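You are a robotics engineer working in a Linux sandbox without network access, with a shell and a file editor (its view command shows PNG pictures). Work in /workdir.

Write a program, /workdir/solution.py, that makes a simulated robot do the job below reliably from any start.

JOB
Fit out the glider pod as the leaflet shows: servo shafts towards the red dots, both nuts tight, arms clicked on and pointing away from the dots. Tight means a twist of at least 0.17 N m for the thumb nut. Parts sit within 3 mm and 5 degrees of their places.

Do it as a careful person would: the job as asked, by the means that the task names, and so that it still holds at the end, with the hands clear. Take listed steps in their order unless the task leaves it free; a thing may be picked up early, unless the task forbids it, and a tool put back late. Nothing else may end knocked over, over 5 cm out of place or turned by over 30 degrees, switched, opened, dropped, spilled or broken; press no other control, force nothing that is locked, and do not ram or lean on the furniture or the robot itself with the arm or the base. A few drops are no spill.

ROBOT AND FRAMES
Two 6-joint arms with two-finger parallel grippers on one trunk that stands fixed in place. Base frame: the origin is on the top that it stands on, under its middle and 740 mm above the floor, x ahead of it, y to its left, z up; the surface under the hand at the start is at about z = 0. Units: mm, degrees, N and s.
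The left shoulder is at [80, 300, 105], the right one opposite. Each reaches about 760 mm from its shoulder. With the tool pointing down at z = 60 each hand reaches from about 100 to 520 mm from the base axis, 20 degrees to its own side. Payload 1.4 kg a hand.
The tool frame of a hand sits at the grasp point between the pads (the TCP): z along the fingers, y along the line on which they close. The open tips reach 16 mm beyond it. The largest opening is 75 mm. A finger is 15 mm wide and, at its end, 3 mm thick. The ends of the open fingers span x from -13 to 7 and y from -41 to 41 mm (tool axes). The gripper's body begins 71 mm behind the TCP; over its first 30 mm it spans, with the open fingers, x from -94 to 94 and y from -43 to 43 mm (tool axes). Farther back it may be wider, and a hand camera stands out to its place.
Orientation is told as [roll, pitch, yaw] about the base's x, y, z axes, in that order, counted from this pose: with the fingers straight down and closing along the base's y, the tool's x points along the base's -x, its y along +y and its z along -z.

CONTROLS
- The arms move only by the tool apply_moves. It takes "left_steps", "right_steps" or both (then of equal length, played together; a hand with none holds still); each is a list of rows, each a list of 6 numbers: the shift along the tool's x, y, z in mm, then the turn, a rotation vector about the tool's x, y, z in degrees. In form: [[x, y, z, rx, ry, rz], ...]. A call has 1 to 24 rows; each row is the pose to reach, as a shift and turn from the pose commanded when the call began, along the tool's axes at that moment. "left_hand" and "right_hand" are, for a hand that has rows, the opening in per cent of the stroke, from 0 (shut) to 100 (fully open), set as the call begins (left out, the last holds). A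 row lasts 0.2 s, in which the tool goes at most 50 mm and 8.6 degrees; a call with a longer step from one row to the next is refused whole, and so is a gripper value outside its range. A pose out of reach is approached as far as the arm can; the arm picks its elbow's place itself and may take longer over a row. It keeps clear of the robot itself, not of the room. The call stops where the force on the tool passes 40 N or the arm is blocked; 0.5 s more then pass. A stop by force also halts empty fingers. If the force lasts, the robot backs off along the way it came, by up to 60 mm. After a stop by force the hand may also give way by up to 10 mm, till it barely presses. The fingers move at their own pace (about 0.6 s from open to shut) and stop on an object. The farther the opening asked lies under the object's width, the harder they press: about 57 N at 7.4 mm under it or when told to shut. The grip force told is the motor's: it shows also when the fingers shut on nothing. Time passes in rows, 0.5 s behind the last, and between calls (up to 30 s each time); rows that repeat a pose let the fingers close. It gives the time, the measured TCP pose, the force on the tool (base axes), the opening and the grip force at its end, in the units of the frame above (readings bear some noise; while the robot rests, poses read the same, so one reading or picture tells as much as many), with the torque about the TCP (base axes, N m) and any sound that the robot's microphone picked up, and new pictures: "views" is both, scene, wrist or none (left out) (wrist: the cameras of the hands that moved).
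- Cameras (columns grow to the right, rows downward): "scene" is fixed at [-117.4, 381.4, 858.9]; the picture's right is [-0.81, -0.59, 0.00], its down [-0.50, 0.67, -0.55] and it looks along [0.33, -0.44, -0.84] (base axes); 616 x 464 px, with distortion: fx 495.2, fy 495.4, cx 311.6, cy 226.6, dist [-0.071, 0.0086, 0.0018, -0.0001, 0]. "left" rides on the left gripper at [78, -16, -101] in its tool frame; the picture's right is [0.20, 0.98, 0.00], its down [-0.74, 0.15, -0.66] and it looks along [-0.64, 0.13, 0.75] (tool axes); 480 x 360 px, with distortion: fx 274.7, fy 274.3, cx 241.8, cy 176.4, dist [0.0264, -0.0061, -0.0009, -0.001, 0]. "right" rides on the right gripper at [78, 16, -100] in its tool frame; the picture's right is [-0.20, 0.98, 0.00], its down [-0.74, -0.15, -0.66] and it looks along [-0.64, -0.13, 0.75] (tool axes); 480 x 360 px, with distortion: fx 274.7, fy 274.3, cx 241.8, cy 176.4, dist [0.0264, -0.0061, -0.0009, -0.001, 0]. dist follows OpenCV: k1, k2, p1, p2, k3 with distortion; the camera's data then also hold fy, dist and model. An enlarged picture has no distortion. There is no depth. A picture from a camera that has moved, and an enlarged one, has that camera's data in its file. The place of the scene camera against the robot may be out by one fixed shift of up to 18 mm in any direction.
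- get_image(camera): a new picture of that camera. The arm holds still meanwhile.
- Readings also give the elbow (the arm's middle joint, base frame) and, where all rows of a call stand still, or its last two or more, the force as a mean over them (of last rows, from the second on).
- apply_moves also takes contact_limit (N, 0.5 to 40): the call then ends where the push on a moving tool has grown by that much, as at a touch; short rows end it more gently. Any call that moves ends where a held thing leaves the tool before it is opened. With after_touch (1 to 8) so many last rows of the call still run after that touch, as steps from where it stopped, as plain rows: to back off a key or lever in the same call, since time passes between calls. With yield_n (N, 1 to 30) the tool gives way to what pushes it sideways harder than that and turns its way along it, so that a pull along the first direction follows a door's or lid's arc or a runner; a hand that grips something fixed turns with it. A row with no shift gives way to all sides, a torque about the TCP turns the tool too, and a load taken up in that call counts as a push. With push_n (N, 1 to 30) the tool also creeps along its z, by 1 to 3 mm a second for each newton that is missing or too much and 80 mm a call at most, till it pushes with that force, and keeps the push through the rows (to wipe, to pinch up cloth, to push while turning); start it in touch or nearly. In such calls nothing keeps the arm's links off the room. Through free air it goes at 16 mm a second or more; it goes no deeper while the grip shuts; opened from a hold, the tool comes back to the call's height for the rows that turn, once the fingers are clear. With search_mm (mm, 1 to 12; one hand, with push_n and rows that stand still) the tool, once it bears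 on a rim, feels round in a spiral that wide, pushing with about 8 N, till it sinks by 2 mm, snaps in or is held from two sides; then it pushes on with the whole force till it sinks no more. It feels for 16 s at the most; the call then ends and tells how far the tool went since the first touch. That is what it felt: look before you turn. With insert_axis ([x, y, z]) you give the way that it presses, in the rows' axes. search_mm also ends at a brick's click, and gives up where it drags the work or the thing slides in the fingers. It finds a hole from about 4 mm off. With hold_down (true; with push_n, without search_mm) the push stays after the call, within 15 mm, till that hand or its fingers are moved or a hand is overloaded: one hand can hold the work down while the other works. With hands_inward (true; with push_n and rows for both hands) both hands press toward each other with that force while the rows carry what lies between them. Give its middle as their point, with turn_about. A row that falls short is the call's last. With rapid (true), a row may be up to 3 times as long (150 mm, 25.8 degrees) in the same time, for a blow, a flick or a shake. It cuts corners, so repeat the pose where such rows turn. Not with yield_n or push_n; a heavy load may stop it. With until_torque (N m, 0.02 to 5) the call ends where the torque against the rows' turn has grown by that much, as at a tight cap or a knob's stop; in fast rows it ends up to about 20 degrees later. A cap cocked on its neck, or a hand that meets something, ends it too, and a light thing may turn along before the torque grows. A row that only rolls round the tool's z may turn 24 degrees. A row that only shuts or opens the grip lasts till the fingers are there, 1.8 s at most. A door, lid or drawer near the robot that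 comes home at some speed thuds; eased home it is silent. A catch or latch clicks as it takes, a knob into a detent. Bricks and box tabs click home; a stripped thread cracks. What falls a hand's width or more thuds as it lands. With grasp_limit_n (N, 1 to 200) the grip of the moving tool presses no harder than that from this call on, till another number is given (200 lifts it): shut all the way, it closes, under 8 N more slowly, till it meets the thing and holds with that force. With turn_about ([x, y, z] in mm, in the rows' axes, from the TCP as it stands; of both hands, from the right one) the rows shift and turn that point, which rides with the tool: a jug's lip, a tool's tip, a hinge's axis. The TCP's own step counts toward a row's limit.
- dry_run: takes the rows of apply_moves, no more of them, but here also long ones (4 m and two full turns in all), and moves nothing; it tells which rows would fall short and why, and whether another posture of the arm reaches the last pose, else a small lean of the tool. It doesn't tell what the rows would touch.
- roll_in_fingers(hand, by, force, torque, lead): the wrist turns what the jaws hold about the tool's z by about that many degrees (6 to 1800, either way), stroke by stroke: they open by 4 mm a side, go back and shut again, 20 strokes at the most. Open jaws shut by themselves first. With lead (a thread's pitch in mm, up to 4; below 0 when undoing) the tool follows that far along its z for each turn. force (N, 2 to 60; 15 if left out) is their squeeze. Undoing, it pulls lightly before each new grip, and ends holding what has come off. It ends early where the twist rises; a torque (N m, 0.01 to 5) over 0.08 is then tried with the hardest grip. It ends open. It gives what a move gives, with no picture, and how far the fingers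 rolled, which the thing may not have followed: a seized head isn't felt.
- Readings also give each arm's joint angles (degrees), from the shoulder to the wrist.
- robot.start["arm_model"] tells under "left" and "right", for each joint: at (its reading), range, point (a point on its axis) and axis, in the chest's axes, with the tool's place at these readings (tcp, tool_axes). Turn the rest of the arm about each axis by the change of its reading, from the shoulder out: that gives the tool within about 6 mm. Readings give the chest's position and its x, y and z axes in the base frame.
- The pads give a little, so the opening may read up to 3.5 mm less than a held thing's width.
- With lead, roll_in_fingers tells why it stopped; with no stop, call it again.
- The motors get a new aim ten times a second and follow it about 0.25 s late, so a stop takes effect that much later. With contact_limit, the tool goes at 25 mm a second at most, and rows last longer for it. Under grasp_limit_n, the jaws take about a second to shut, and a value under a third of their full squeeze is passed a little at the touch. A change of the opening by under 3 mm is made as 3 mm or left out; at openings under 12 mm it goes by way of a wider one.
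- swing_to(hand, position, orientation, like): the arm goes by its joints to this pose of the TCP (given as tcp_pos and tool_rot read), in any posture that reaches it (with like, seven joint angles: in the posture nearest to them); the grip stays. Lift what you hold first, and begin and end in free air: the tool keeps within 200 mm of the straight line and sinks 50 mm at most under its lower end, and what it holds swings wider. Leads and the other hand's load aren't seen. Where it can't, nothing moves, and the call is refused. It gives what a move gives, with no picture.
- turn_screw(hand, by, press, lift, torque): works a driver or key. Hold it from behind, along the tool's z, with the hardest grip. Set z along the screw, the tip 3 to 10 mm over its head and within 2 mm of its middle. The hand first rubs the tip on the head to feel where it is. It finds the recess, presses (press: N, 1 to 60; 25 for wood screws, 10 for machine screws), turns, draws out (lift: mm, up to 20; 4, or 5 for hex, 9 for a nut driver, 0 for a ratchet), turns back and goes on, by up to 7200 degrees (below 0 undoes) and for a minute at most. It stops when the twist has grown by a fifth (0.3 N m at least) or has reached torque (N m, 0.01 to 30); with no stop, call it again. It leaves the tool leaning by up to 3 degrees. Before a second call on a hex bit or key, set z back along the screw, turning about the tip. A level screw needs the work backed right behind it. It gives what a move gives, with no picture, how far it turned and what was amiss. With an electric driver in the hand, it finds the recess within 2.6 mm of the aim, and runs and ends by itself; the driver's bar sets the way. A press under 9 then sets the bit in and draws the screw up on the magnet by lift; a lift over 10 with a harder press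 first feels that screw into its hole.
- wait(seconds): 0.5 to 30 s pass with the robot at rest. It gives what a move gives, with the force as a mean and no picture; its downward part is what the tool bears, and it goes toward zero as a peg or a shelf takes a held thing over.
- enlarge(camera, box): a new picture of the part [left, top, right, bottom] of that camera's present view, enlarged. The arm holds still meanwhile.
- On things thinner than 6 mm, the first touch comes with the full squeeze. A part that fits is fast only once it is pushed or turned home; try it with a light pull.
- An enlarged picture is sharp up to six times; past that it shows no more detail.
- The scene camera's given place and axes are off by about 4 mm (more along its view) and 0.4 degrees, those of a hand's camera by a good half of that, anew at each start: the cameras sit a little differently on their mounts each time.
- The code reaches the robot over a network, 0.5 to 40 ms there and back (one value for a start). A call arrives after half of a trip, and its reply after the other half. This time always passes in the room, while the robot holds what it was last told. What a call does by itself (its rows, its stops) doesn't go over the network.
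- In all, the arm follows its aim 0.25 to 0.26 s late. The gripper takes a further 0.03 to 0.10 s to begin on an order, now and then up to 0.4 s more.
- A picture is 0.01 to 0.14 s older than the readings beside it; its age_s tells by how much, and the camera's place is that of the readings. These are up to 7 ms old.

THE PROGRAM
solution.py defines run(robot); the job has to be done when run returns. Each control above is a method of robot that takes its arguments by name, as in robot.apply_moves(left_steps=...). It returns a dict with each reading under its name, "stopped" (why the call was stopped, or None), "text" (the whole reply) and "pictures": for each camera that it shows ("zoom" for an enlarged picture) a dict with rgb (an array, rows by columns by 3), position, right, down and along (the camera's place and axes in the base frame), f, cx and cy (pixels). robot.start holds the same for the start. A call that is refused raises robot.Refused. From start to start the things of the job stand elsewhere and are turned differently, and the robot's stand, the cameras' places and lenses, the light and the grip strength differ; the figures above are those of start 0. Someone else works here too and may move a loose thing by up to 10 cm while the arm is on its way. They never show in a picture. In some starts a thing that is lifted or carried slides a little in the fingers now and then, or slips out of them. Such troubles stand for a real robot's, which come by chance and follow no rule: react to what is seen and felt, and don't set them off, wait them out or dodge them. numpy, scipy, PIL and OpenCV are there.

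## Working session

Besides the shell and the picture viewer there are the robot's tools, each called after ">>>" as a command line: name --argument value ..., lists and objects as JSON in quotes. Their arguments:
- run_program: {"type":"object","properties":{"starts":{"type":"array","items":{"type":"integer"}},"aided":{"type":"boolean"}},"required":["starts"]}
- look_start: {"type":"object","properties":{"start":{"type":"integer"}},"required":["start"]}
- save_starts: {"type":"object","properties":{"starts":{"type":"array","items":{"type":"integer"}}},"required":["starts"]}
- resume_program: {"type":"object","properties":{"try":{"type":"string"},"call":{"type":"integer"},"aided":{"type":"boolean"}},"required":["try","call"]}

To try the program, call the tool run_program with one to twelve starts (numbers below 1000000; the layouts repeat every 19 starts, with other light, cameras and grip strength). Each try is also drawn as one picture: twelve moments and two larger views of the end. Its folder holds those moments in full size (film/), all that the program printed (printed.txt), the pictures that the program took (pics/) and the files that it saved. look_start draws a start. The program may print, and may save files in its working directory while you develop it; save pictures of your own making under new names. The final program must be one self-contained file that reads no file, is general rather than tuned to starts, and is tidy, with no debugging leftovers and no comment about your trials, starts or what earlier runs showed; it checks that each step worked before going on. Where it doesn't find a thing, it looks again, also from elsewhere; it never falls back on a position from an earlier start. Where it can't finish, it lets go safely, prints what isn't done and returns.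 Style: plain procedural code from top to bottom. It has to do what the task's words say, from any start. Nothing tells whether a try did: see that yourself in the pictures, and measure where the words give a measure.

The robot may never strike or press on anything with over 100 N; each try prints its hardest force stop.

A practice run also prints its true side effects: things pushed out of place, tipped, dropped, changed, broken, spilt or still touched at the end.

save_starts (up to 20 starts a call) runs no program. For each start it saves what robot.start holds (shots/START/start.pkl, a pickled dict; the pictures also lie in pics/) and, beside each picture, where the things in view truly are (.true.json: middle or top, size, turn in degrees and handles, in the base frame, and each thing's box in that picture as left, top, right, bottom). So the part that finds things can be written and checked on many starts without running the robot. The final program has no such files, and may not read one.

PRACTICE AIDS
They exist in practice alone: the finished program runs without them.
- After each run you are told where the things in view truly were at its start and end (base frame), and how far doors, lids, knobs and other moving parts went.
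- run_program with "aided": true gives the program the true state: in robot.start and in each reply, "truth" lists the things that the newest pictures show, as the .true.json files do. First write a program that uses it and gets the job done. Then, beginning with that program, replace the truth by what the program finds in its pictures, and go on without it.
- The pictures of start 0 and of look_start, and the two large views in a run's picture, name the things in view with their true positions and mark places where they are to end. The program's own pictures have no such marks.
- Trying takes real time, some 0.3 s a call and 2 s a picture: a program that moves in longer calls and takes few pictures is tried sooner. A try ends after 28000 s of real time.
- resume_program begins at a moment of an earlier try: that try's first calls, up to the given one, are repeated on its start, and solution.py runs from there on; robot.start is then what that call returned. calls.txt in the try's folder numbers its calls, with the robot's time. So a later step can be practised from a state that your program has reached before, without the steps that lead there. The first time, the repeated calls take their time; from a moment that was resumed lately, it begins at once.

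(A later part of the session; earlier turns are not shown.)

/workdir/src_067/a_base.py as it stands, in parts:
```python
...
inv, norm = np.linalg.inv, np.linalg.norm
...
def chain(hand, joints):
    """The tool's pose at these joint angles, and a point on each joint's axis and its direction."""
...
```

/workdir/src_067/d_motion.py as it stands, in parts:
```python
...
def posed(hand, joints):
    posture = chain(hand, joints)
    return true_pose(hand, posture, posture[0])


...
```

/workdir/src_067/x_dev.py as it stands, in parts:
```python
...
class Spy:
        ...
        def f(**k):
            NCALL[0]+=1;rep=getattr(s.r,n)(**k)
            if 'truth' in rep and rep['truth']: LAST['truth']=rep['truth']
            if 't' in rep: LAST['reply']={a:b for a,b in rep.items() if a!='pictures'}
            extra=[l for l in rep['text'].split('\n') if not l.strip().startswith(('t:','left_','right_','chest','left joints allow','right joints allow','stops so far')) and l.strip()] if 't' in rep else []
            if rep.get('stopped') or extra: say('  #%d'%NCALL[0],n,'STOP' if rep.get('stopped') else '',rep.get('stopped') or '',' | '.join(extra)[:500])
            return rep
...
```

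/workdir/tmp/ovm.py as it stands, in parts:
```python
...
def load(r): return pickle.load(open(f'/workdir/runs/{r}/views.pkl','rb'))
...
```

```bash
cd /workdir; grep -E '#81[4-9]|#82[0-2]' runs/067_start614/log.txt; sed -n 180,192p runs/067_start614/calls.txt;  cat src/d_motion.py; grep -l 'leant' runs/*/log.txt
```

```text
WAY #814 nut right 24 34 False o43 [-39.49 -87.03  13.  ] -135.00 MOVE
  #815 apply_moves   right hand out of reach, approached as far as the arm can: row 15 (row 15: the arm would meet the robot's body; short by 18.0 mm and 4.0 degrees) | the right forearm leant on something, up to 16 N
  #816 apply_moves   right hand out of reach, approached as far as the arm can: row 1 (row 1: the arm would meet the robot's body; short by 13.0 mm and 2.0 degrees) | the right forearm leant on something, up to 16 N
  #816 near False [101.9 -13.8 117.9  71.5 118.5  68.6] [-98.66 -50.84 -32.92  11.31   5.48   8.89] F [10.6  1.2  0.9] M [0.01 0.   0.04] w 43.00 0.00 t 869.50
  #818 apply_moves   the right forearm leant on something, up to 17 N
180 244.6 s enlarge
181 245.4 s apply_moves
182 246.4 s wait
183 246.5 s get_image
184 246.5 s enlarge
185 247.3 s apply_moves
186 248.3 s wait
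187 248.3 s get_image
188 248.4 s enlarge
189 252.0 s apply_moves
190 252.9 s apply_moves
191 253.8 s apply_moves
192 255.6 s apply_moves


# ---------------------------------------------------------------- moving

CLEAR_HEIGHT = 98   # over everything on the table but the leaflet
FIXTURES = [solid((-50, 50), (-50, 50), (0, 100)), solid((-25, 25), (-25, 25), (0, 900)),
            solid((0, 110), (250, 350), (0, 110)), solid((0, 110), (-350, -250), (0, 110))]
BODY = np.array([(x, y, -71) for x in np.linspace(-94, 6, 5) for y in (-43, 0, 43)]   # the gripper, its camera and the wrist
                + [(x, y, z) for x, z in ((30, -105), (60, -100), (84, -93), (100, -108), (-130, -140)) for y in (-30, 0, 30)])
CELL, MAP_CORNER, MAP_SHAPE = 4.0, np.array([-100.0, -640.0]), (215, 320)
LEVELS = np.arange(0, 90, 10)
BOX = np.array([(x, y, z) for x in (-1, 0, 1) for y in (-1, 1) for z in (-1, 1)])


class Unfinished(Exception):
    """The job can't be carried on."""


def cells_of(points):
    return np.round((np.asarray(points)[..., :2] - MAP_CORNER) / CELL).astype(np.int32)


def on_map(grid, points):
    cells = np.clip(cells_of(points), 0, np.array(MAP_SHAPE) - 1)
    return grid[cells[..., 0], cells[..., 1]]


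def footprint(pose, half):
    """The cells of the map under a solid."""
    corners = cv2.convexHull(np.ascontiguousarray(cells_of(carried(pose, BOX * half))[:, ::-1]))
    return cv2.fillConvexPoly(np.zeros(MAP_SHAPE, np.uint8), corners, 1) > 0


def widened(grid, margin):
    return cv2.dilate(grid, cv2.getStructuringElement(cv2.MORPH_ELLIPSE, (2 * round(margin / CELL) + 1,) * 2))


def solids_of(things):
    return [one for thing in things if thing.state != "doubtful" for one in solids_at(thing.kind, thing.pose)]


def hand_points(width, held=None):
    """Points all over the gripper and what it holds, in the tool frame."""
    corners = np.vstack([finger_sections(width, side)[:-1] for side in (-1, 1)])
    points = [BODY, corners.reshape(-1, 3), (corners[:, :2] + corners[:, 2:]).reshape(-1, 3) / 2]
    if held:
        points += [carried(pose, BOX * half) for pose, half in solids_at(held.kind, held.in_hand)]
    return np.vstack(points)


def clearances(job, points, apart_from=None):
    """How far each of these points is from the things, the robot's fixed parts and the leaning leaflet."""
    least = on_map(job.leaflet_distance, points - 0.45 * points[:, 2:] * (1, 0, 0))
    for pose, half in FIXTURES + solids_of(t for t in job.things if t is not apart_from and t.state != "held"):
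        beyond = abs(carried(inv(pose), points)) - half
        least = np.minimum(least, norm(np.maximum(beyond, 0), axis=1) + np.minimum(beyond.max(1), 0))
    return least


def clearance(job, points, apart_from=None):
    return clearances(job, points, apart_from).min()


def act(job, hand, rows, opening=None, **options):
    """One call of apply_moves; the opening is in mm."""
    if opening is not None:
        options[hand.name + "_hand"] = float(np.clip(opening / 0.75, 0, 100))
    options[hand.name + "_steps"] = [[float(value) for value in row] for row in rows]
    reply = job.robot.apply_moves(**options)
    take_readings(hand, reply)
    job.heard += [line for line in reply["text"].splitlines() if line.strip().startswith("heard")]
    return reply


def stand(job, hand, rows, opening=None, **options):
    return act(job, hand, np.zeros((rows, 6)), opening, **options)


def trace(job, hand, corners, pace, opening=None, **options):
    """Goes from the first of these poses, where it is, through the others, at most so many mm a row. Tells whether it got to their end."""
    poses = corners[:1]
    for corner in corners[1:]:
        last, step = poses[-1], as_step(inv(poses[-1]) @ corner)
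        count = int(max(norm(step[:3]) / pace, norm(step[3:]) / 7.2)) + 1
        poses += [last @ shifted(*step * (k + 1) / count) for k in range(count)]
    for first in range(0, len(poses) - 1, 24):
        rows = [as_step(inv(poses[first]) @ pose) for pose in poses[first + 1:first + 25]]
        if act(job, hand, rows, opening, **options)["stopped"]:
            return False
    return True


def glide(job, hand, target, pace=12, **options):
    """Takes the true tool straight to a near pose."""
    return trace(job, hand, [true_tool(hand), target], pace, **options)


def rise(job, hand, height, pace=6):
    """Takes the tool straight up, or with a height below 0 down."""
    return glide(job, hand, raised(true_tool(hand), height), pace)


def push(job, hand, force, **options):
    """Presses straight down with this force."""
    return stand(job, hand, 8, push_n=force, insert_axis=(-true_tool(hand)[2, :3]).tolist(), **options)


def ease_off(job, hand):
    """Takes the push off what the tool bears on."""
    for _ in range(6):
        force = stand(job, hand, 2)[hand.name + "_ft_force"][2]
        if force < 3:
            break
        rise(job, hand, force, 4)


def follow(job, hand, path, opening=None, pace=48, **options):
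    """Goes through joint angles row by row."""
    return trace(job, hand, [chain(hand, joints)[0] for joints in [hand.joints] + path], pace, opening, **options)


def passable(job, hand, path):
    """Asks the robot, which keeps its arms off itself and off each other, whether it would go through these joint angles."""
    picked = [path[k] for k in np.unique(np.linspace(0, len(path) - 1, 24).round().astype(int))]
    rows = [as_step(inv(chain(hand, hand.joints)[0]) @ chain(hand, joints)[0]).tolist() for joints in picked]
    return "fall short" not in job.robot.dry_run(**{hand.name + "_steps": rows})["text"]


def lifted(hand, pose, height=CLEAR_HEIGHT):
    """The joint angles over a pose with hand and load above a height.

    The tool leans out where the wrist needs it, and fingers that point at the arm's base are drawn back from it.
    """
    outward = shifted(rz=bearing(hand, pose[:3, 3]))[:3, 0]
    points, way = hand_points(hand.width, hand.held), outward * max(0, -pose[:3, 2] @ outward) + (0, 0, 1)
    for lean in range(0, 60, 5):
        leaned = turned_about(carried(pose, (0, 0, 35)), lean * np.cross(outward, (0, 0, 1))) @ pose
        joints = solve(hand, shifted(*way * max(0, height - carried(leaned, points)[:, 2].min())) @ leaned, 1.5)
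        if joints is not None:
            return joints
    return None


def posed(hand, joints):
    posture = chain(hand, joints)
    return true_pose(hand, posture, posture[0])


def between(hand, start, end):
    """Joint angles row by row from one posture to another, with a soft start and end."""
    poses = [chain(hand, start + (end - start) * share)[0] for share in np.linspace(0, 1, 7)]
    steps = np.array([as_step(inv(a) @ b) for a, b in zip(poses, poses[1:])])
    count = int(6 * max(norm(steps[:, :3], axis=1).max() / 34, norm(steps[:, 3:], axis=1).max() / 6.2)) + 1
    shares = np.linspace(0, 1, count + 1)[1:]
    return [start + (end - start) * (share - 0.04 * np.sin(2 * np.pi * share)) for share in shares]


def route(job, hand, end):
    """Joint angles row by row: those that lead up, and those that lead across by the freest way and down to the end."""
    points, best = hand_points(75, hand.held), None
    for height, drawn_in in ((0, False), (0, True), (25, False), (25, True)):
        ends = [lifted(hand, posed(hand, joints), CLEAR_HEIGHT + height) for joints in (hand.joints, end)]
        if ends[1] is None:
            continue
        if ends[0] is None:   # at the edge of its range, the arm is lifted from the shoulder
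            ends[0] = hand.joints - (0, 18, 0, 0, 0, 0)
        if drawn_in:
            ends[1:1] = [np.r_[joints[0], 0, 100, 70, 90, joints[5]] for joints in ends]
        across = [joints for a, b in zip(ends, ends[1:]) for joints in between(hand, a, b)]
        room = min(clearance(job, carried(posed(hand, joints), points)) for joints in across)
        if best is None or room > best[0] + 3:
            best = room, between(hand, hand.joints, ends[0]), across + between(hand, ends[-1], end)
        if room > 12:
            break
    if best is None:
        raise Unfinished("the %s arm finds no way" % hand.name)
    return best[1:]


def terrain(job):
    """The least height at which a load passes each place."""
    heights = job.heights
    for pose, half in FIXTURES + solids_of(thing for thing in job.things if thing.state != "held"):
        heights = np.maximum(heights, footprint(pose, half) * carried(pose, BOX * half)[:, 2].max())
    return widened(heights, 12) + 14


def tracks(hand, heights, start, end):
    """Level tracks from one place to another, each by way of a third; short ones over the bare table come first."""
    price, found = 0.2 + np.clip((widened(heights, 16) - 20) / 45, 0, 1), []
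    for turn in range(-40, 101, 5):
        for radius in range(200, 501, 30):
            corners = np.array([start, carried(shifted(*hand.points[0], rz=-hand.side * turn), (radius, 0, 0))[:2], end])
            lengths = np.r_[0, np.cumsum(norm(np.diff(corners, axis=0), axis=1))]
            along = np.linspace(0, lengths[-1], int(lengths[-1] / 14) + 2)
            track = np.array([np.interp(along, lengths, values) for values in corners.T]).T
            found.append((on_map(price, track).mean() * lengths[-1], track))
    return [track for _, track in sorted(found, key=lambda one: one[0])]


def low_route(job, hand, end):
    """Joint angles row by row that take a load to the end as low as may be, where a fall would do no harm; or None."""
    heights, points = terrain(job), hand_points(hand.width, hand.held)
    ranked = tracks(hand, heights, true_tool(hand)[:2, 3], posed(hand, end)[:2, 3])
    for track in (ranked[k] for k in (0, 2, 5, 10, 20, 40)):
        poses = [posed(hand, joints) for joints in np.linspace(hand.joints, end, len(track))]
        poses = [shifted(*place, rz=bearing(hand, place) - bearing(hand, pose[:3, 3])) @ shifted(*-pose[:3, 3]) @ pose
                 for pose, place in zip(poses, track)]
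        needs = [(on_map(heights, there) - there[:, 2]).max() for there in (carried(pose, points) for pose in poses)]
        path = [lifted(hand, raised(pose, need), 0) for pose, need in zip(poses, maximum_filter1d(needs, 3))] + [end]
        if all(joints is not None and clearance(job, carried(posed(hand, joints), points)) > 6 for joints in path[:-1]):
            if passable(job, hand, path):
                return path
    return None


def travel(job, hand, end, opening=None):
    """Takes the arm to these joint angles; the fingers move once they are clear. Tells whether it got there."""
    if end is None:
        return False
    low = hand.held and low_route(job, hand, end)
    if low:
        return follow(job, hand, low, pace=24)
    up, onward = route(job, hand, end)
    if opening is None or len(up) < 2 and abs(up[0] - hand.joints).max() < 1:
        return follow(job, hand, up + onward, opening)
    return follow(job, hand, up) and follow(job, hand, onward, opening)


def station(hand, inward, radius, height, roll):
    """The joint angles with the fingers down, by their bearing from the arm's base and their roll, both counted inward."""
    wrist = shifted(*hand.points[0][:2], height, rz=-hand.side * inward) @ shifted(radius + 44, rz=-hand.side * roll)
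    return lifted(hand, wrist @ shifted(-44) @ DOWN)


def park(job, hand):
    end = station(hand, -25, 190, 145, 0)
    if end is not None and abs(hand.joints - end).max() > 8:
        travel(job, hand, end)


def park_other(job, hand):
    park(job, job.hands[hand is job.hands[0]])
runs/020_start109/log.txt
runs/025_start148/log.txt
runs/034_start117/log.txt
runs/038_start209/log.txt
runs/067_start614/log.txt
```

```bash
cd /workdir; cat src/a_base.py
```

```text
"""Fits out the glider pod: servos, clamp frame, thumb nuts, servo arms and battery.

Poses are 4 x 4 matrices in the base frame (mm). A hand has a read pose, which the motors report,
and a true pose, which is worked out from what its camera sees of the pod.
"""
from types import SimpleNamespace

import cv2
import numpy as np
from scipy.ndimage import maximum_filter1d
from scipy.optimize import least_squares
from scipy.spatial.transform import Rotation

inv, norm = np.linalg.inv, np.linalg.norm


# ---------------------------------------------------------------- poses

def shifted(x=0.0, y=0.0, z=0.0, rx=0.0, ry=0.0, rz=0.0):
    """The pose of a shift and a rotation vector in degrees."""
    pose = np.eye(4)
    pose[:3, :3] = cv2.Rodrigues(np.radians([rx, ry, rz]))[0]
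    pose[:3, 3] = x, y, z
    return pose


def as_step(pose):
    """The six numbers that shifted() turns into this pose."""
    return np.r_[pose[:3, 3], Rotation.from_matrix(pose[:3, :3]).as_rotvec(degrees=True)]


def turned_about(point, turn):
    pose = shifted(0, 0, 0, *turn)
    pose[:3, 3] = point - pose[:3, :3] @ point
    return pose


def carried(pose, points):
    return np.asarray(points, float) @ pose[:3, :3].T + pose[:3, 3]


def yaw_of(pose):
    return np.degrees(np.arctan2(pose[1, 0], pose[0, 0]))


def tilt_of(pose):
    return np.degrees(np.arccos(min(1.0, abs(pose[2, 2]))))


def levelled(pose):
    return shifted(*pose[:3, 3], rz=yaw_of(pose))


def raised(pose, height):
    return shifted(z=height) @ pose


def apart(one, other):
    """The level distance between two poses."""
    return norm(one[:2, 3] - other[:2, 3])


def wrapped(angle):
    return (angle + 180) % 360 - 180


DOWN = shifted(ry=180)   # the tool with its fingers down and its camera looking along +x


# ---------------------------------------------------------------- the arms' kinematics

CAMERA_PLACE = {"left": (78.3, -15.8, -100.7), "right": (78.3, 15.8, -100.7)}
# Spread of the errors: six joint offsets, four joints' sag, the base's shift and tilt, the camera's seat.
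ERROR_SPREAD = np.r_[3, 1.5, 1.5, 2, 2, 2.5, 0.2, 0.3, 1.0, 1.0, 16, 16, 4, 0.8, 0.8, 1.5, 0.7, 1.0, [0.3] * 3]


def new_hand(start, name):
    model = start["arm_model"][name]
    real = [i for i, axis in enumerate(model["axis"]) if any(axis)]
    chest = np.array(start["chest position"])
    axes = np.array(model["axis"])[real]
    tool = np.eye(4)
    tool[:3, :3] = Rotation.from_matrix(np.array(model["tool_axes"]).T).as_matrix()
    tool[:3, 3] = chest + model["tcp"]
    hand = SimpleNamespace(
        name=name, side=1 if name == "left" else -1, real=real, tool_at=tool,
        at=np.array(model["at"])[real], limits=np.array(model["range"])[real],
        points=np.array(model["point"])[real] + chest, axes=axes / norm(axes, axis=1)[:, None],
        errors=np.zeros(len(ERROR_SPREAD)), sightings=[], patch=np.eye(4), held=None)
    take_readings(hand, start)
    hand.mount = inv(hand.read) @ stated_camera(start["pictures"][name])
    hand.mount[:3, 3] = CAMERA_PLACE[name]
    return hand


def take_readings(hand, reply):
    hand.read = shifted(*reply[hand.name + "_tcp_pos"])
    hand.read[:3, :3] = Rotation.from_euler("xyz", reply[hand.name + "_tool_rot"], degrees=True).as_matrix()
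    hand.read = hand.read @ DOWN
    hand.joints = np.array(reply[hand.name + "_joint angles"])[hand.real]
    hand.width = reply[hand.name + "_gripper_width"]
    if hand.held:
        hand.held.pose = true_tool(hand) @ hand.held.in_hand


def stated_camera(picture):
    pose = shifted(*picture["position"])
    pose[:3, :3] = Rotation.from_matrix(np.c_[picture["right"], picture["down"], picture["along"]]).as_matrix()
    return pose


def chain(hand, joints):
    """The tool's pose at these joint angles, and a point on each joint's axis and its direction."""
    pose, points, axes = np.eye(4), [], []
    for point, axis, angle in zip(hand.points, hand.axes, joints - hand.at):
        points.append(pose[:3, :3] @ point + pose[:3, 3])
        axes.append(pose[:3, :3] @ axis)
        pose = pose @ turned_about(point, axis * angle)
    return pose @ hand.tool_at, np.array(points), np.array(axes)


def arm_error(posture, errors):
    """What takes a read pose to the true one in this posture, as chain() gives it."""
    tool, points, axes = posture
    weight_at = carried(tool, (-35, 0, -120))
    loads = np.cross(weight_at - points, (0, 0, -0.012))
    angles = errors[:6] + np.r_[0, errors[6:10], 0] * (loads * axes).sum(1)
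    pose = shifted(*errors[10:13]) @ turned_about(points[0], (*errors[13:15], 0))
    for point, axis, angle in zip(points, axes, angles):
        pose = pose @ turned_about(point, axis * angle)
    return pose


def true_pose(hand, posture, read):
    return hand.patch @ arm_error(posture, hand.errors) @ read @ shifted(*hand.errors[15:])


def true_tool(hand):
    return true_pose(hand, chain(hand, hand.joints), hand.read)


def bearing(hand, point):
    """The direction from the arm's base to a point, in degrees."""
    return np.degrees(np.arctan2(point[1] - hand.points[0, 1], point[0] - hand.points[0, 0]))


def solve(hand, pose, margin=3.0):
    """The joint angles that bring the true tool to this pose, or None where they come within the margin of a limit."""
    azimuth = bearing(hand, carried(pose, (-44, 0, 0)))
    roll = wrapped(yaw_of(pose @ DOWN) - azimuth)
    if abs(roll) > 150:
        return None
    joints = np.array([azimuth * hand.axes[0, 2], 25, 85, 60, 90, roll * hand.axes[5, 2]])
    for _ in range(10):
        tool, points, axes = posture = chain(hand, joints)
        now = true_pose(hand, posture, tool)
        miss = np.r_[pose[:3, 3] - now[:3, 3], np.degrees(cv2.Rodrigues(pose[:3, :3] @ now[:3, :3].T)[0][:, 0])]
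        if abs(miss).max() < 0.1:
            inside = (joints > hand.limits[:, 0] + margin) & (joints < hand.limits[:, 1] - margin)
            return joints if inside.all() and 30 < joints[2] < 150 and 25 < joints[4] < 155 else None
        slopes = np.r_[np.radians(np.cross(axes, now[:3, 3] - points)).T, axes.T]
        step = np.linalg.lstsq(slopes, miss, rcond=None)[0]
        joints = joints + step * min(1, 30 / abs(step).max())
    return None


def calibrate(hand):
    """Fits the arm's errors to all places where its camera was found to be."""
    def misses(errors):
        rows = [errors / ERROR_SPREAD]
        for posture, read, seen in hand.sightings:
            miss = as_step(inv(seen) @ arm_error(posture, errors) @ read @ shifted(*errors[15:]))
            rows.append(miss / (0.5, 0.5, 0.5, 0.2, 0.2, 0.15))
        return np.concatenate(rows)
    hand.errors = least_squares(misses, hand.errors, loss="soft_l1", f_scale=2.0, max_nfev=8).x
    hand.patch = np.eye(4)
```

```bash
cd /workdir; cat src/f_handle.py
```

```text
# ---------------------------------------------------------------- choosing a grip

# For each kind: the tool's turn on it, its width there, the fingertips' height on it and how little that grip is liked.
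GRIPS = {
    "servo": [(0, 20, 29.5, 0), (180, 20, 29.5, 1), (90, 54, 20, 3), (270, 54, 20, 3)],
    "frame": [(0, 56, -1, 0), (180, 56, -1, 0)],
    "nut": [(turn, 24, 4.5, 0) for turn in range(0, 360, 20)],
    "arm": [(0, 11.6, 4.5, 0), (180, 11.6, 4.5, 4)],
    "battery": [(0, 29, 19, 0), (180, 29, 19, 0), (90, 52, 19, 3), (270, 52, 19, 3)],
}
# For a tumbled thing's x, y and z axes: the point between pads that close along it, and its width there.
PINCHES = {
    "servo": [((0, 0, 28), 54), ((0, 0, 22), 20), ((-7, 0, 19.5), 39)],
    "nut": [((0, 0, 9.2), 24), ((0, 0, 9.2), 24), ((0, 0, 6.5), 13)],
    "arm": [((-10.5, 0, 8), 33), ((0, 0, 5), 11.6), ((0, 0, 5), 10)],
    "battery": [((0, 0, 14.5), 52), ((0, 0, 14.5), 29), ((0, 0, 14.5), 29)],
}
COUNTS = {"servo": 3, "frame": 1, "nut": 2, "arm": 3, "battery": 1}
HEIGHTS = {"servo": 46, "frame": 4, "nut": 13, "arm": 10, "battery": 29}
DEPTHS = {"servo": 27, "frame": 17, "nut": 12.5, "arm": 4.5, "battery": 14.5}   # from the first touch to its place
SHUT, WIDEST = 3, 61   # under the one opening the fingers are empty, over the other they jam between the pod's sides
FLAT = ("nut", "arm", "battery")   # one view can't tell their depth from their tilt: both are kept unless they have slid
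TURNS = {"servo": [0], "frame": [0, 180], "nut": range(0, 360, 20), "arm": [0], "battery": [0, 180]}


def goals(pod):
    """The leaflet's steps: each part's kind and its pose on the pod."""
    steps = [("servo", shifted(0, y, DECK - 27.1)) for y in POCKETS] + [("frame", shifted(z=DECK + 2.2, rz=90))]
    steps += [("nut", shifted(0, y, DECK + 6.1)) for y in STUDS] + [("arm", shifted(10.1, y, DECK + 14.5)) for y in POCKETS]
    return [(kind, pod @ pose) for kind, pose in steps + [("battery", shifted(0, BAY, DECK - 14.3, rz=90))]]


def grips_for(kind, spare):
    """The grips on an upright thing, with the fingers opened so many mm wider than it."""
    grips = []
    for turn, width, height, cost in GRIPS[kind]:
        for lean in [0, 12, -12, 24, -24, 34] + [-37] * (kind == "nut"):
            pose = shifted(z=height + 0.08 * abs(lean), rz=turn) @ shifted(ry=-lean) @ shifted(z=15) @ DOWN
            grips.append(SimpleNamespace(pose=pose, lean=lean, width=width, opening=min(75, width + spare),
                                         over=HEIGHTS[kind] - height + 8, play=2, cost=cost + abs(lean) / 5))
    return sorted(grips, key=lambda grip: grip.cost)


def tumbled_grips(kind, lie, spare):
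    """The grips that close along a level axis of a tumbled thing, with the pads' lowest corner under it."""
    pose, grips = at_rest(kind, lie.turn), []
    top = carried(pose, np.vstack(SHAPES[kind]))[:, 2].max()
    for axis, (point, width) in zip(pose[:3, :3].T, PINCHES[kind]):
        x, y, z = carried(pose, point)
        tips, heading = max(0.8, z - 7), np.degrees(np.arctan2(axis[1], axis[0]))
        for turn in (heading - 90, heading + 90) if abs(axis[2]) < 0.1 else ():
            for lean in (0, 15, -15, 25, -25, 34, -34, 42, 50):
                tool = shifted(x, y, tips, rz=turn) @ shifted(ry=-lean) @ DOWN @ shifted(-np.clip(lean / 6, -4.4, 4.4), 0, -15)
                grips.append(SimpleNamespace(pose=inv(pose) @ tool, lean=lean, width=width, opening=min(75, width + spare),
                                             over=top - tips + 8, play=7, cost=abs(lean) / 10 + width / 20))
    return grips


def touches(thing):
    """The ways to set the shut fingers' tips on top of a thing."""
    x, y, _ = carried(thing.pose, CENTRES[thing.kind])
    top = carried(thing.pose, np.vstack(SHAPES[thing.kind]))[:, 2].max()
    return [SimpleNamespace(pose=inv(thing.pose) @ shifted(x, y, top, rz=turn) @ shifted(ry=-lean) @ shifted(z=15) @ DOWN,
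                            lean=lean, width=0, opening=4, over=15, cost=abs(lean) / 10)
            for turn in range(0, 360, 30) for lean in (0, 20, -20, -38)]


def reaches(hand, tool, lift, margin):
    return solve(hand, raised(tool, lift), margin) is not None and solve(hand, tool, margin + 1) is not None


def allowed(job, hand, tool, grip):
    """Tells whether the robot would take the open fingers down to this pose and a little past it, with its other arm out of the way."""
    if min(norm(tool[:2, 3] - place) for place in [(0, 0)] + [one.points[0, :2] for one in job.hands]) > 240:
        return True
    park_other(job, hand)
    if abs(hand.width - grip.opening) > 3 and not hand.held:
        travel(job, hand, lifted(hand, true_tool(hand)), grip.opening)
    past = 2 if grip.opening > grip.width + 10 else 0.5   # a narrow grip is the last resort
    over, near, end = lifted(hand, tool), solve(hand, raised(tool, grip.over), 0), solve(hand, shifted(-past, 0, -past) @ tool, 0)
    return all(joints is not None for joints in (over, near, end)) and passable(
        job, hand, [*np.linspace(hand.joints, over, 7)[1:], *np.linspace(over, near, 4)[1:], end])


def unseen(job, kind, pose, eye):
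    """The share of a thing beside the pod that the pod hides from the eye."""
    return behind_pod(job, carried(pose, OUTLINES[kind][:, :3]), eye).mean() if pose[2, 3] < 30 else 0


def pick_cost(job, hand, thing, pose, grip, margin=2.5, most=np.inf):
    """How awkward it is to take the thing at this pose with this grip; infinite where it can't be done, or passes the most."""
    tool, points = pose @ grip.pose, hand_points(grip.opening)
    points, rear = carried(tool, points), carried(tool, points[points[:, 2] < -20])
    low = points[points[:, 2] < 10]
    clutter = max(0, 5 - on_map(job.free_distance, low).min()) if len(low) else 0
    eye = carried(raised(tool, grip.over), CAMERA_PLACE[hand.name])
    cost = 0.5 * clutter + 0.6 * np.clip((on_map(job.wide_heights, rear) - rear[:, 2]).max(), 0, 10)
    cost += 8 * unseen(job, thing.kind, pose, eye)
    if rear[:, 2].min() < 1.5 or cost > most or not reaches(hand, tool, grip.over, margin):
        return np.inf
    room = clearance(job, points, thing)
    cost += 0.8 * max(0, 10 - room) + 2 * max(0, 4 - room)
    return grip.cost + cost if room > 1 and cost <= most and allowed(job, hand, tool, grip) else np.inf


def fitting_pose(job, hand, thing, goal, grip, margin=2.5):
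    """The goal, turned as the thing's shape allows, that this hand and grip reach best; or None."""
    if thing.kind == "nut" and grip.lean or thing.kind == "servo" and grip.width > 20:
        return None
    poses = [goal @ shifted(rz=turn) for turn in TURNS[thing.kind]]
    poses.sort(key=lambda pose: abs(wrapped(yaw_of(pose @ grip.pose @ DOWN) - bearing(hand, goal[:3, 3]))))
    tool = poses[0] @ grip.pose
    if reaches(hand, tool, max(DEPTHS[thing.kind] + 6, grip.over), margin) and clearance(job, carried(tool, BODY)) > 5:
        return poses[0]
    return None


def free_places(job, thing, middle):
    """Places on the table with room for the thing; those near a middle and with room to spare come first."""
    places = np.array([(x, y, 0) for x in range(90, 480, 15) for y in range(-420, 421, 15)], float)
    room = np.minimum(on_map(job.free_distance, places) - (27 if thing.kind in ("nut", "arm") else 37),
                      clearances(job, places + (0, 0, 10), thing) - 42)
    chosen = []
    for k in np.argsort(norm(places - middle, axis=1) - 1.5 * np.minimum(room, 25)):
        if room[k] > 0 and all(norm(places[k] - other) > 40 for other in chosen):
            chosen.append(places[k])
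    return chosen


def failures(job, hand, tool):
    """How often this hand has failed with the part when it came from this side."""
    return sum(other is hand and norm(as_step(inv(tool) @ pose)[3:]) < 11 for other, pose in job.tried)


def ranked(job, thing, pose, grips, most=np.inf):
    """The cost, hand and grip of all that can take the thing at this pose, the best first; what has failed counts less."""
    holds = [(pick_cost(job, hand, thing, pose, grip, most=most) + 3 * failures(job, hand, pose @ grip.pose), hand, grip)
             for hand in job.hands for grip in grips]
    return sorted((one for one in holds if one[0] < np.inf), key=lambda one: one[0])


def put_downs(job, thing, holds, turn, places):
    """The ways to take the thing by one of these holds and set it down at one of the places with this turn from upright."""
    resting = at_rest(thing.kind, turn)
    for place in places:
        for cost, hand, grip in holds:
            for roll in (0, 45, -45, 70, -70, 95, -95):
                pose = shifted(*place, rz=bearing(hand, place) + roll - yaw_of(resting @ grip.pose @ DOWN)) @ resting
                if pick_cost(job, hand, thing, pose, grip, 4, 2.9) < np.inf:
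                    yield SimpleNamespace(thing=thing, hand=hand, grip=grip, pose=pose, aim="stop", cost=cost + 20)


def plan_turn(job, thing, spare):
    """How to turn a tumbled thing toward upright; failing that, how to bring it where there is room, or the other hand gets it."""
    grips, after = tumbled_grips(thing.kind, thing.lie, spare), thing.lie.after
    turning = [grip for grip in grips if carried(at_rest(thing.kind, after) @ grip.pose, hand_points(75))[:, 2].min() > -1.5]
    places, passing = free_places(job, thing, thing.pose[:3, 3]), None
    spins = range(0, 360, 30) if thing.kind == "nut" and tilt_of(thing.pose) < 1 else [0]   # upside down, it is alike from all sides
    poses = [thing.pose @ shifted(rz=spin) for spin in spins]
    for pose in poses:
        holds = [hold for hold in ranked(job, thing, pose, turning, 3) if failures(job, hold[1], pose @ hold[2].pose) < 3]
        for way in put_downs(job, thing, holds, after, places):
            thing.pose = pose
            return way
    options = [(pose, ranked(job, thing, pose, grips)) for pose in poses[:3]]
    thing.pose, holds = min(options, key=lambda option: min((hold[0] for hold in option[1]), default=np.inf))
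    holds = [next(one for one in holds if one[1] is hand) for hand in job.hands if any(one[1] is hand for one in holds)]
    for way in put_downs(job, thing, holds, thing.lie.turn, places):
        if any(put_downs(job, thing, ranked(job, thing, way.pose, turning, 1.5), after, places)):
            return way
        if not passing and len(holds) == 1 and any(hand is not way.hand for _, hand, _ in ranked(job, thing, way.pose, grips, 1.5)):
            passing = way
    return passing


def steep(thing, grip):
    """Tells whether the hand leans too far to see where an arm's hub is, and to push it on straight."""
    return thing.kind == "arm" and abs(grip.lean) > 25


def plan_carry(job, thing, goal, spare):
    """How to bring an upright thing to the goal; failing a good way, to where it can be gripped for that, or at least more easily."""
    grips, direct, passing = grips_for(thing.kind, spare), None, None
    holds = ranked(job, thing, thing.pose, grips)
    for cost, hand, grip in sorted(holds, key=lambda hold: steep(thing, hold[2])):
        pose = fitting_pose(job, hand, thing, goal, grip)
        if pose is not None:
            direct = SimpleNamespace(thing=thing, hand=hand, grip=grip, pose=pose, aim="fit", cost=cost)
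            break
    if thing.kind == "frame" or direct and not steep(thing, direct.grip) and direct.cost - direct.grip.cost < holds[0][0] + 6.5:
        return direct
    plain = [grip for grip in grips if grip.lean in (0, 12)]
    fitting = [(hand, grip) for hand in job.hands for grip in plain if fitting_pose(job, hand, thing, goal, grip, 4) is not None]
    places = free_places(job, thing, (thing.pose[:3, 3] + goal[:3, 3]) / 2 - (60, 0, 0))
    for way in put_downs(job, thing, holds[:3], (0, 0, 0), places):
        if any(pick_cost(job, hand, thing, way.pose, grip, 7, 3) < 3.5 for hand, grip in fitting):
            return way
        if not passing and holds[0][0] > 3 and any(pick_cost(job, way.hand, thing, way.pose, grip, 7, 1) < 2 for grip in plain):
            passing = way
    return direct or passing


def plan_drag(job, thing):
    """How to draw a thing that the fingers can't get round over the table, into the open."""
    centre, corners = carried(thing.pose, CENTRES[thing.kind]) * (1, 1, 0), carried(thing.pose, np.vstack(SHAPES[thing.kind]))
    holds, least = ranked(job, thing, thing.pose, touches(thing)), min(3, clearance(job, corners, thing) - 1)
    for place in free_places(job, thing, centre):
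        shifts = np.linspace(0, place - centre, 8)[1:]
        open_way = clearance(job, np.vstack([corners + shift for shift in shifts]), thing) > least
        if 25 < norm(place - centre) < 130 and open_way and not on_map(job.heights, centre + shifts[3:]).any():
            for cost, hand, grip in holds[:6]:
                if all(pick_cost(job, hand, thing, shifted(*shift) @ thing.pose, grip) < np.inf for shift in shifts[::3]):
                    return SimpleNamespace(thing=thing, hand=hand, grip=grip, pose=shifted(*place - centre) @ thing.pose,
                                           aim="drag", cost=cost + 60)
    return None


def plan(job, thing, goal):
    """How to go on with the thing: hand, grip, the pose to bring it to, and whether that is to fit, stop or drag it there."""
    for spare, cost in ((19, 0), (9, 10)):
        way = plan_turn(job, thing, spare) if thing.lie and thing.lie.after else plan_carry(job, thing, goal, spare)
        if way:
            way.cost += cost
            return way
    on_table = thing.lie or thing.kind in LIES and thing.pose[2, 3] < 6
    return plan_drag(job, thing) if on_table and thing.state == "loose" else None


# ---------------------------------------------------------------- picking up and putting down

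def middle_of(thing):
    return carried(thing.pose, (0, 0, 0.7 * HEIGHTS[thing.kind]))


def find_tumbled(view, thing):
    """Corrects a tumbled thing's pose across the line of sight. Tells whether it is where it was thought to be."""
    if not shows(view, middle_of(thing)):
        return True
    one = aligned(ballots_for([view], thing.kind)[0], thing.kind, thing.pose)
    if one.share < 0.4 or norm(one.pose[:3, 3] - thing.pose[:3, 3]) > 8:
        return False
    thing.pose = one.pose
    return True


def find_again(job, hand, thing):
    """Looks closely at a loose thing and corrects its pose. Tells whether it is, as far as shows, where it was thought to be."""
    views = look(job, hand, middle_of(thing), 75 if thing.kind == "frame" else 38)
    if thing.lie:
        return find_tumbled(views[1], thing)
    guesses, spotted = [(thing.pose, 4), (thing.pose, 8)], spot_anywhere(job, views[0], thing.kind)
    for one in spotted:
        turn = yaw_of(inv(one.pose) @ thing.pose)
        if apart(one.pose, thing.pose) < 15 and (thing.kind == "nut" or abs(turn) < 15):
            guesses.append((levelled(one.pose) @ shifted(rz=turn if thing.kind == "nut" else 0), 2))
    if thing.kind in RESTS:   # its neighbours on the holder show better from here than from afar
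        note(job, views[0], thing.kind, [one for one in spotted if 30 < apart(one.pose, thing.pose) < 120], 0)
    outlines = [OUTLINES[thing.kind]]
    if thing.kind == "nut":   # from straight above, its face may mirror the light and look white
        outlines.append(nut_outline(BRIGHT))
    for outline in outlines:
        fits = [fit(views, outline, guess, (5, 5, 4, 0.05, 0.05, 8), reach, solids_at(thing.kind, guess)) for guess, reach in guesses]
        best = max(fits, key=lambda one: one.hits)
        if best.share > KNOWN[thing.kind] and best.hits > 0.5 * len(outline):
            thing.pose, thing.state, thing.score = settled(job, views[1], thing.kind, best.pose), "loose", np.inf
            return True
    if thing.state == "loose" and unseen(job, thing.kind, thing.pose, views[0].camera[:3, 3]) > 0.3:
        return True
    forget(job, thing)
    return False


def find_held(hand, views):
    """Corrects how the held thing sits in the fingers, down which it may have slid. Tells whether it is there."""
    thing = hand.held
    views = [SimpleNamespace(**{**vars(view), "hidden": None}) for view in views]
    pivot = inv(thing.in_hand) @ shifted(z=10)
    tries = [(0, (3, 0.6, 3, 0.7, 4, 0.7), 2.5, 4)]
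    if thing.kind in FLAT:
        tries = [(0, (1, 1, 0.02, 0.1, 0.05, 4), 2.5, 1.2), (0, (3, 1, 3, 0.3, 4, 4), 3, 4)]
    best, needed, outlines = None, KNOWN[thing.kind] - 0.16, [OUTLINES[thing.kind]]
    if thing.kind == "nut":   # the yellow pod behind it leaves its rim no telling colour
        needed, outlines = 0.3, outlines + [nut_outline(ANY)]
    for sunk, spread, reach, shift in tries + [(sunk, (4, 1, 4, 1, 8, 4), 6, 20) for sunk in (0, 6)]:
        guess = raised(thing.pose, -sunk)
        fits = [fit(views, outline, guess, spread, reach, solids_at(thing.kind, guess), pivot) for outline in outlines]
        one = max(fits, key=lambda fitted: fitted.share)
        moved = one.pose[:3, 3] - thing.pose[:3, 3]
        if one.share > needed and norm(moved) < shift and moved[2] < 4:
            best, needed = one.pose, one.share + 0.2
    if best is not None:
        thing.pose, thing.in_hand = best, inv(true_tool(hand)) @ best
    return best is not None


def holding(hand, grip):
    return grip.width - 5 < hand.width < grip.width + 3


def hover(job, hand, tool, grip):
    """Takes the other arm out of the way and this open hand high over a pose. Tells whether it got there."""
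    park_other(job, hand)
    calibrate(hand)
    return travel(job, hand, lifted(hand, tool), grip.opening)


def come_near(job, hand, tool, grip):
    """Takes the fingers to just above what they are to grip at this pose. Tells whether they got there."""
    over = solve(hand, raised(tool, grip.over), 1)
    if over is None or not follow(job, hand, between(hand, hand.joints, over), pace=15):
        return False
    return true_tool(hand)[2, 3] < tool[2, 3] + grip.over + 9


def grasp(job, hand, tool, grip):
    """Lowers the fingers to this pose and shuts them, anew if they end too high or too low. Tells whether they hold."""
    glide(job, hand, raised(tool, 5), 8)
    for _ in range(4):
        glide(job, hand, tool, 3)
        if norm(true_tool(hand)[:3, 3] - tool[:3, 3]) > grip.play + 3:
            break
        stand(job, hand, 1, 0)
        found = holding(hand, grip)
        if found and abs(true_tool(hand)[2, 3] - tool[2, 3]) < grip.play:
            return True
        stand(job, hand, 1, grip.opening)
        if not found:
            break
    rise(job, hand, grip.over + 6)
    return False


def approach(job, way):
    """Brings the fingers close over the thing, by sight. Tells whether it is there."""
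    thing, hand, grip = way.thing, way.hand, way.grip
    if not hover(job, hand, thing.pose @ grip.pose, grip):
        return False
    _, down, depth = carried(inv(true_tool(hand) @ hand.mount), middle_of(thing))
    if abs(down) < 0.52 * depth and not thing.lie and not find_again(job, hand, thing):
        return False
    for _ in range(3):
        if not come_near(job, hand, thing.pose @ grip.pose, grip) or not find_again(job, hand, thing):
            return False
        if apart(true_tool(hand), thing.pose @ grip.pose) < 3:
            return True
    return False


def drag(job, way):
    """Presses lightly on the thing under the fingers and draws it over the table."""
    thing, hand = way.thing, way.hand
    strike_off(job, thing)
    glide(job, hand, thing.pose @ way.grip.pose, 3)
    push(job, hand, 4)
    tool, thing.pose = true_tool(hand), way.pose
    end = shifted(*(way.pose @ way.grip.pose - tool)[:2, 3]) @ tool
    glide(job, hand, end, 6, push_n=4, insert_axis=(-tool[2, :3]).tolist())
    ease_off(job, hand)
    rise(job, hand, way.grip.over)


def lift_off(job, hand, tool, grip):
    """Lifts the held thing over this pose, or lets go where it is fast to something. Tells whether it came along."""
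    gripped_at = true_tool(hand)[2, 3]
    for _ in range(3):
        glide(job, hand, raised(tool, grip.over + 2), 6)
        if true_tool(hand)[2, 3] > gripped_at + grip.over / 2:
            return holding(hand, grip)
        if stand(job, hand, 2)[hand.name + "_ft_force"][2] < -12:
            break
    rise(job, hand, -grip.over)
    let_go(job, hand, grip)
    return False


def pick(job, way):
    """Takes the thing under the fingers and lifts it a little. Tells whether the hand holds it."""
    thing, hand, grip = way.thing, way.hand, way.grip
    way.origin, tool = thing.pose, thing.pose @ grip.pose
    if not grasp(job, hand, tool, grip):
        return False
    strike_off(job, thing)
    thing.state, thing.in_hand, hand.held = "held", inv(true_tool(hand)) @ thing.pose, thing
    thing.in_hand[1, 3] = inv(grip.pose)[1, 3]   # the fingers have centred it
    if thing.lie and not thing.lie.after:
        thing.lie = None
    return lift_off(job, hand, tool, grip) and (bool(thing.lie) or find_held(hand, look(job, hand, middle_of(thing), 45)))


def let_go(job, hand, grip):
    """Opens the fingers and takes them up off the thing."""
    if hand.held:
        hand.held.state, hand.held = "loose", None
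    stand(job, hand, 1, min(grip.width + 12, WIDEST))
    above = raised(true_tool(hand), grip.over + 8)
    for _ in range(3):
        glide(job, hand, above, 6)
        if true_tool(hand)[2, 3] > above[2, 3] - 6:
            break


def swing_down(job, hand):
    """Lets a servo arm that stands on its tip swing between lightly shut fingers, till its hub is on the table."""
    pose, path = hand.held.pose, [true_tool(hand)]
    hub, tip = carried(pose, [(0, 0, 5), (-27, 0, 8)])
    for angle in range(12, 73, 12):   # the hand leans less as it sinks
        shift = carried(turned_about(tip, angle * pose[:3, 1]), hub) - hub - (0, 0, 3)
        path.append(shifted(*shift) @ turned_about(hub, -0.4 * angle * pose[:3, 1]) @ path[0])
    stand(job, hand, 3, 0, grasp_limit_n=3)
    trace(job, hand, path, 3)
    stand(job, hand, 1, hand.width + 8, grasp_limit_n=200)


def put_down(job, way, pose):
    """Sets the held thing down at this pose, unless the hand lands on something first. Tells whether it is upright there."""
    thing, hand = way.thing, way.hand
    if not travel(job, hand, solve(hand, raised(pose @ way.grip.pose, way.grip.over), 0.5)) or hand.width < SHUT:
        return False
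    if not thing.lie:
        find_held(hand, look(job, hand, middle_of(thing), 45))
    tool = pose @ inv(thing.in_hand)
    if not glide(job, hand, raised(tool, 5), 6) and hand.width < SHUT:
        return False
    glide(job, hand, raised(tool, -4), 2)
    if true_tool(hand)[2, 3] > tool[2, 3] + 6 and pose is not way.origin:
        set_heights(job, np.maximum(job.heights, 5.0 * footprint(pose, np.full(3, 10))))   # this place isn't chosen again
        rise(job, hand, way.grip.over)
        return False
    if thing.kind == "arm" and pose[2, 0] > 0.9:
        swing_down(job, hand)
    let_go(job, hand, way.grip)
    if thing.lie:
        return False
    thing.pose = levelled(thing.pose)
    return find_again(job, hand, thing)
```

```bash
cd /workdir; grep -c "robot's body" runs/*/log.txt | grep -v ':0' | tail -40; echo; grep -h 'leant' runs/0[23]*/log.txt | cut -c1-260 | head; ls runs/*/log.txt | wc -l; ls runs/*/log.txt | cut -d/ -f2 | cut -d_ -f1 | uniq -c | tail -30
```

```text
runs/022_start112/log.txt:61
runs/022_start117/log.txt:1
runs/024_start112/log.txt:3
runs/024_start131/log.txt:3
runs/025_start112/log.txt:26
runs/026_start112/log.txt:13
runs/027_start112/log.txt:16
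runs/028_start112/log.txt:16
runs/034_start146/log.txt:5
runs/037_start123/log.txt:1
runs/037_start146/log.txt:1
runs/037_start148/log.txt:39
runs/047_start222/log.txt:1
runs/060_start397/log.txt:1
runs/060_start435/log.txt:3
runs/062_start302/log.txt:2
runs/062_start473/log.txt:2
runs/062_start492/log.txt:1
runs/062_start530/log.txt:1
runs/067_start614/log.txt:11

  #322 apply_moves   the right upper arm leant on something, up to 19 N
  #323 apply_moves   the right upper arm leant on something, up to 27 N
  #217 apply_moves   left hand out of reach, approached as far as the arm can: row 4 (row 4: the arm would meet the other arm; short by 6.0 mm and 5.0 degrees) | the left forearm leant on something, up to 8 N
  #218 wait   the left forearm leant on something, up to 8 N
  #220 apply_moves   left hand out of reach, approached as far as the arm can: row 2 (row 2: the arm would meet the other arm; short by 5.0 mm and 4.0 degrees) | the left forearm leant on something, up to 6 N
  #221 apply_moves   left hand out of reach, approached as far as the arm can: row 1 (row 1: the arm would meet the other arm; short by 1.0 mm and 4.0 degrees) | the left forearm leant on something, up to 6 N
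  #222 wait   the left forearm leant on something, up to 6 N
  #224 apply_moves   the left forearm leant on something, up to 6 N
  #1953 apply_moves   the left forearm leant on something, up to 7 N
  #430 apply_moves   the right upper arm leant on something, up to 14 N
198
      1 026
      1 027
      1 028
      1 029
      1 030
      1 031
      1 032
      6 034
      5 035
      1 036
      6 037
     12 038
     12 040
      1 041
      1 042
      1 043
      1 044
      1 045
      1 046
     12 047
      1 048
     12 049
     12 050
     12 052
     12 058
      8 060
      4 061
     12 062
      2 066
      1 067
```

```bash
cd /workdir; cat > tmp/lean.py <<'EOF'
import sys,pickle,types
import numpy as np
np.set_printoptions(precision=1,suppress=True,linewidth=200)
src=''.join(open('/workdir/src/'+f).read() for f in sorted(__import__('os').listdir('/workdir/src')) if f[0] in 'abcdefgh')
exec(src)
job,_=pickle.load(open('/workdir/runs/067_start614/ck_776.pkl','rb'))
h=job.hands[1]
print('joints now',h.joints, 'base',h.points[0])
def links(h,j):
    tool,pts,ax=post=chain(h,j)
    return pts, posed(h,j)
def seg_dist(a,b):
    a,b=a[:2],b[:2];t=np.clip(-a@(b-a)/((b-a)@(b-a)),0,1);return norm(a+t*(b-a))
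for j in ([101.9,-13.8,117.9,71.5,118.5,68.6],[121.7,-21.8,144.3,37.3,116.7,50.9]):
    pts,tool=links(h,np.array(j));print(pts,tool[:3,3],'dist',[round(seg_dist(pts[k],pts[k+1])) for k in range(1,5)])
h=job.hands[0]
for j in ([91.3,47.5,64.2,80.2,68.3,50.7],):
    pts,tool=links(h,np.array(j));print(pts,tool[:3,3],'dist',[round(seg_dist(pts[k],pts[k+1])) for k in range(1,5)])
EOF
python tmp/lean.py; sed -n 140,186p runs/067_start614/calls.txt | tr '\n' ';'; head -3 runs/067_start614/calls.txt; wc -l runs/067_start614/calls.txt;  sed -n 805,825p runs/067_start614/calls.txt
```

```text
joints now [118.9 -21.8 124.2  78.8  89.6 -70.6] base [  60.  -299.8   64.1]
[[  60.  -299.8   64.1]
 [  55.8 -280.2  105. ]
 [  68.8 -341.8  361.4]
 [  16.8  -95.1  359.9]
 [   7.5  -51.   289.2]
 [  31.7  -83.7  255.3]] [ 38.1 -81.3 118.7] dist [286, 97, 52, 52]
[[  60.  -299.8   64.1]
 [  49.4 -282.8  105. ]
 [ 101.  -366.2  350.2]
 [ -24.5 -163.   269.1]
 [ -57.4 -109.7  213.4]
 [ -30.1 -123.7  170.2]] [-38.6 -89.5  36.5] dist [287, 165, 124, 124]
[[  60.   300.2   64.1]
 [  59.5  280.2  105. ]
 [  55.1   85.6  283.4]
 [  49.4 -164.1  248.6]
 [  48.9 -187.5  168. ]
 [  36.9 -141.8  144.1]] [-38.1 -88.2  36.4] dist [102, 53, 171, 147]
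140 207.9 s wait;141 207.9 s get_image;142 207.9 s enlarge;143 208.7 s apply_moves;144 209.8 s wait;145 209.8 s get_image;146 209.8 s enlarge;147 210.6 s apply_moves;148 211.6 s wait;149 211.7 s get_image;150 211.7 s enlarge;151 215.1 s apply_moves;152 216.0 s apply_moves;153 216.9 s apply_moves;154 218.7 s apply_moves;155 219.7 s wait;156 219.7 s get_image;157 219.7 s enlarge;158 221.3 s apply_moves;159 226.0 s apply_moves;160 227.0 s wait;161 227.1 s get_image;162 227.1 s enlarge;163 228.5 s apply_moves;164 229.5 s wait;165 229.6 s get_image;166 229.6 s enlarge;167 230.8 s apply_moves;168 231.9 s apply_moves;169 232.8 s apply_moves;170 234.3 s apply_moves;171 235.4 s wait;172 235.4 s get_image;173 235.4 s enlarge;174 235.6 s dry_run;175 240.9 s apply_moves;176 242.8 s apply_moves;177 243.6 s apply_moves;178 244.6 s wait;179 244.6 s get_image;180 244.6 s enlarge;181 245.4 s apply_moves;182 246.4 s wait;183 246.5 s get_image;184 246.5 s enlarge;185 247.3 s apply_moves;186 248.3 s wait;1 1.6 s apply_moves
2 2.6 s wait
3 2.6 s get_image
1271 runs/067_start614/calls.txt
805 814.5 s get_image
806 814.6 s enlarge
807 814.6 s dry_run
808 814.7 s dry_run
809 819.8 s apply_moves
810 820.8 s wait
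811 820.8 s get_image
812 820.8 s enlarge
813 820.9 s dry_run
814 823.6 s apply_moves
815 824.7 s wait
816 824.7 s get_image
817 824.7 s enlarge
818 826.0 s dry_run
819 832.0 s apply_moves
820 835.4 s apply_moves
821 836.4 s wait
822 836.4 s get_image
823 836.4 s enlarge
824 836.5 s dry_run
825 836.5 s dry_run
```

```bash
cd /workdir; ls runs/067_start614/film; grep -h -B2 -A2 "robot's body" runs/06[02]*/log.txt | grep -v '^    v' | cut -c1-230
```

```text
00_0s.png
01_53s.png
02_90s.png
03_151s.png
04_228s.png
05_352s.png
06_495s.png
07_726s.png
08_851s.png
09_1063s.png
10_1241s.png
11_1457s.png
  #614 apply_moves   right hand out of reach, approached as far as the arm can: row 8 (row 8: the arm would meet the robot's body; short by 3.0 mm and 1.0 degrees)
  #614 near True [-50.3  10.8 131.   74.3  86.8   2.4] [ 0.88  0.76 -5.14 -0.52 -1.05 -0.22] F [-0.1  0.   0.3] M [0.01 0.03 0.04] w 32.90 0.00 t 699.80
--
  #1169 apply_moves   right hand out of reach, approached as far as the arm can: row 8 (row 8: the arm would meet the robot's body; short by 8.0 mm and 2.0 degrees)
  #1169 near True [-46.   11.5 129.3  75.2  87.9  -0.3] [-0.3   1.4  -9.42 -1.02 -1.88 -0.4 ] F [-0.2  0.5  0.9] M [0.03 0.03 0.01] w 42.60 0.00 t 1289.60
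  #1173 apply_moves   right hand out of reach, approached as far as the arm can: row 1 (row 1: the arm would meet the robot's body; short by 6.0 mm and 1.0 degrees)
  #1173 near True [-45.9  12.6 129.9  74.7  88.3   0.1] [ 0.72  0.63 -4.14 -0.43 -0.83 -0.09] F [-0.2 -0.2  0.5] M [0.05 0.   0.03] w 42.60 0.00 t 1291.30
--
  #1196 put False at [ 180. -360.    0.]  F [-0.8  0.1 -1.5] M [0.01 0.01 0.01] w 35.70 0.00 t 1310.70
  #1205 apply_moves   right hand out of reach, approached as far as the arm can: row 2 (row 2: the arm would meet the robot's body; short by 3.0 mm and 0.0 degrees)
    lie search 3 nut up sh 0.85 at [ 177. -359.    0.]
    lie examine 1 nut up sh 0.99 at [ 178. -357.    0.]
--
  #676 apply_moves   right hand out of reach, approached as far as the arm can: row 2 (row 2: the arm would meet the robot's body; short by 10.0 mm and 0.0 degrees)
  #676   off [-25.7  10.1 132.6  72.2  96.4  -7.8] [ 7.39 -1.17 -7.27  0.18 -0.57  0.06] F [-0.3 -1.3  1.3] M [-0.02  0.03 -0.03] w 42.80 0.10 t 728.90
  #677 apply_moves   right hand out of reach, approached as far as the arm can: row 2 (row 2: the arm would meet the robot's body; short by 5.0 mm and 0.0 degrees)
  #677   off [-25.7  10.1 132.6  72.2  96.4  -7.8] [ 10.42  -1.07 -11.25   0.18  -0.57   0.06] F [-0.4 -0.5  1. ] M [0.02 0.04 0.03] w 42.80 0.10 t 729.80
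  #678 pick False  F [-1.3 -0.3 -1.3] M [-0.01 -0.03 -0.02] w 42.80 0.10 t 731.10
--
  #611 apply_moves   right hand out of reach, approached as far as the arm can: row 8 (row 8: the arm would meet the robot's body; short by 11.0 mm and 2.0 degrees)
  #611 near True [-44.3  10.2 129.9  74.9  88.9  -0.6] [ 0.54  0.83 -9.29 -0.86 -2.25 -0.2 ] F [ 0.5 -1.  -0.2] M [ 0.05 -0.03 -0.04] w 42.80 0.00 t 706.40
  #615 apply_moves   right hand out of reach, approached as far as the arm can: row 1 (row 1: the arm would meet the robot's body; short by 7.0 mm and 2.0 degrees)
  #615 near True [-44.3  10.2 129.9  74.9  88.9  -0.6] [ 1.9   0.46 -8.27 -0.76 -2.25 -0.19] F [ 1.1 -0.1  0.1] M [ 0.   -0.02 -0.03] w 42.80 0.00 t 708.20
--
  #589 apply_moves   right hand out of reach, approached as far as the arm can: row 8 (row 8: the arm would meet the robot's body; short by 8.0 mm and 2.0 degrees)
  #589 near True [-45.2  11.3 129.4  75.3  88.3   0.6] [ 0.54  2.15 -9.   -0.66 -1.57 -0.11] F [-1.3 -0.4 -0.1] M [0.06 0.01 0.03] w 42.80 0.10 t 689.20
--
  #594 apply_moves   right hand out of reach, approached as far as the arm can: row 8 (row 8: the arm would meet the robot's body; short by 3.0 mm and 1.0 degrees)
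  #594 near True [-45.5  12.  130.5  74.1  88.    0.6] [-0.67  2.43 -4.41 -0.83 -0.65  0.2 ] F [0.4 0.8 1.5] M [0.02 0.   0.02] w 43.40 0.10 t 700.60
```

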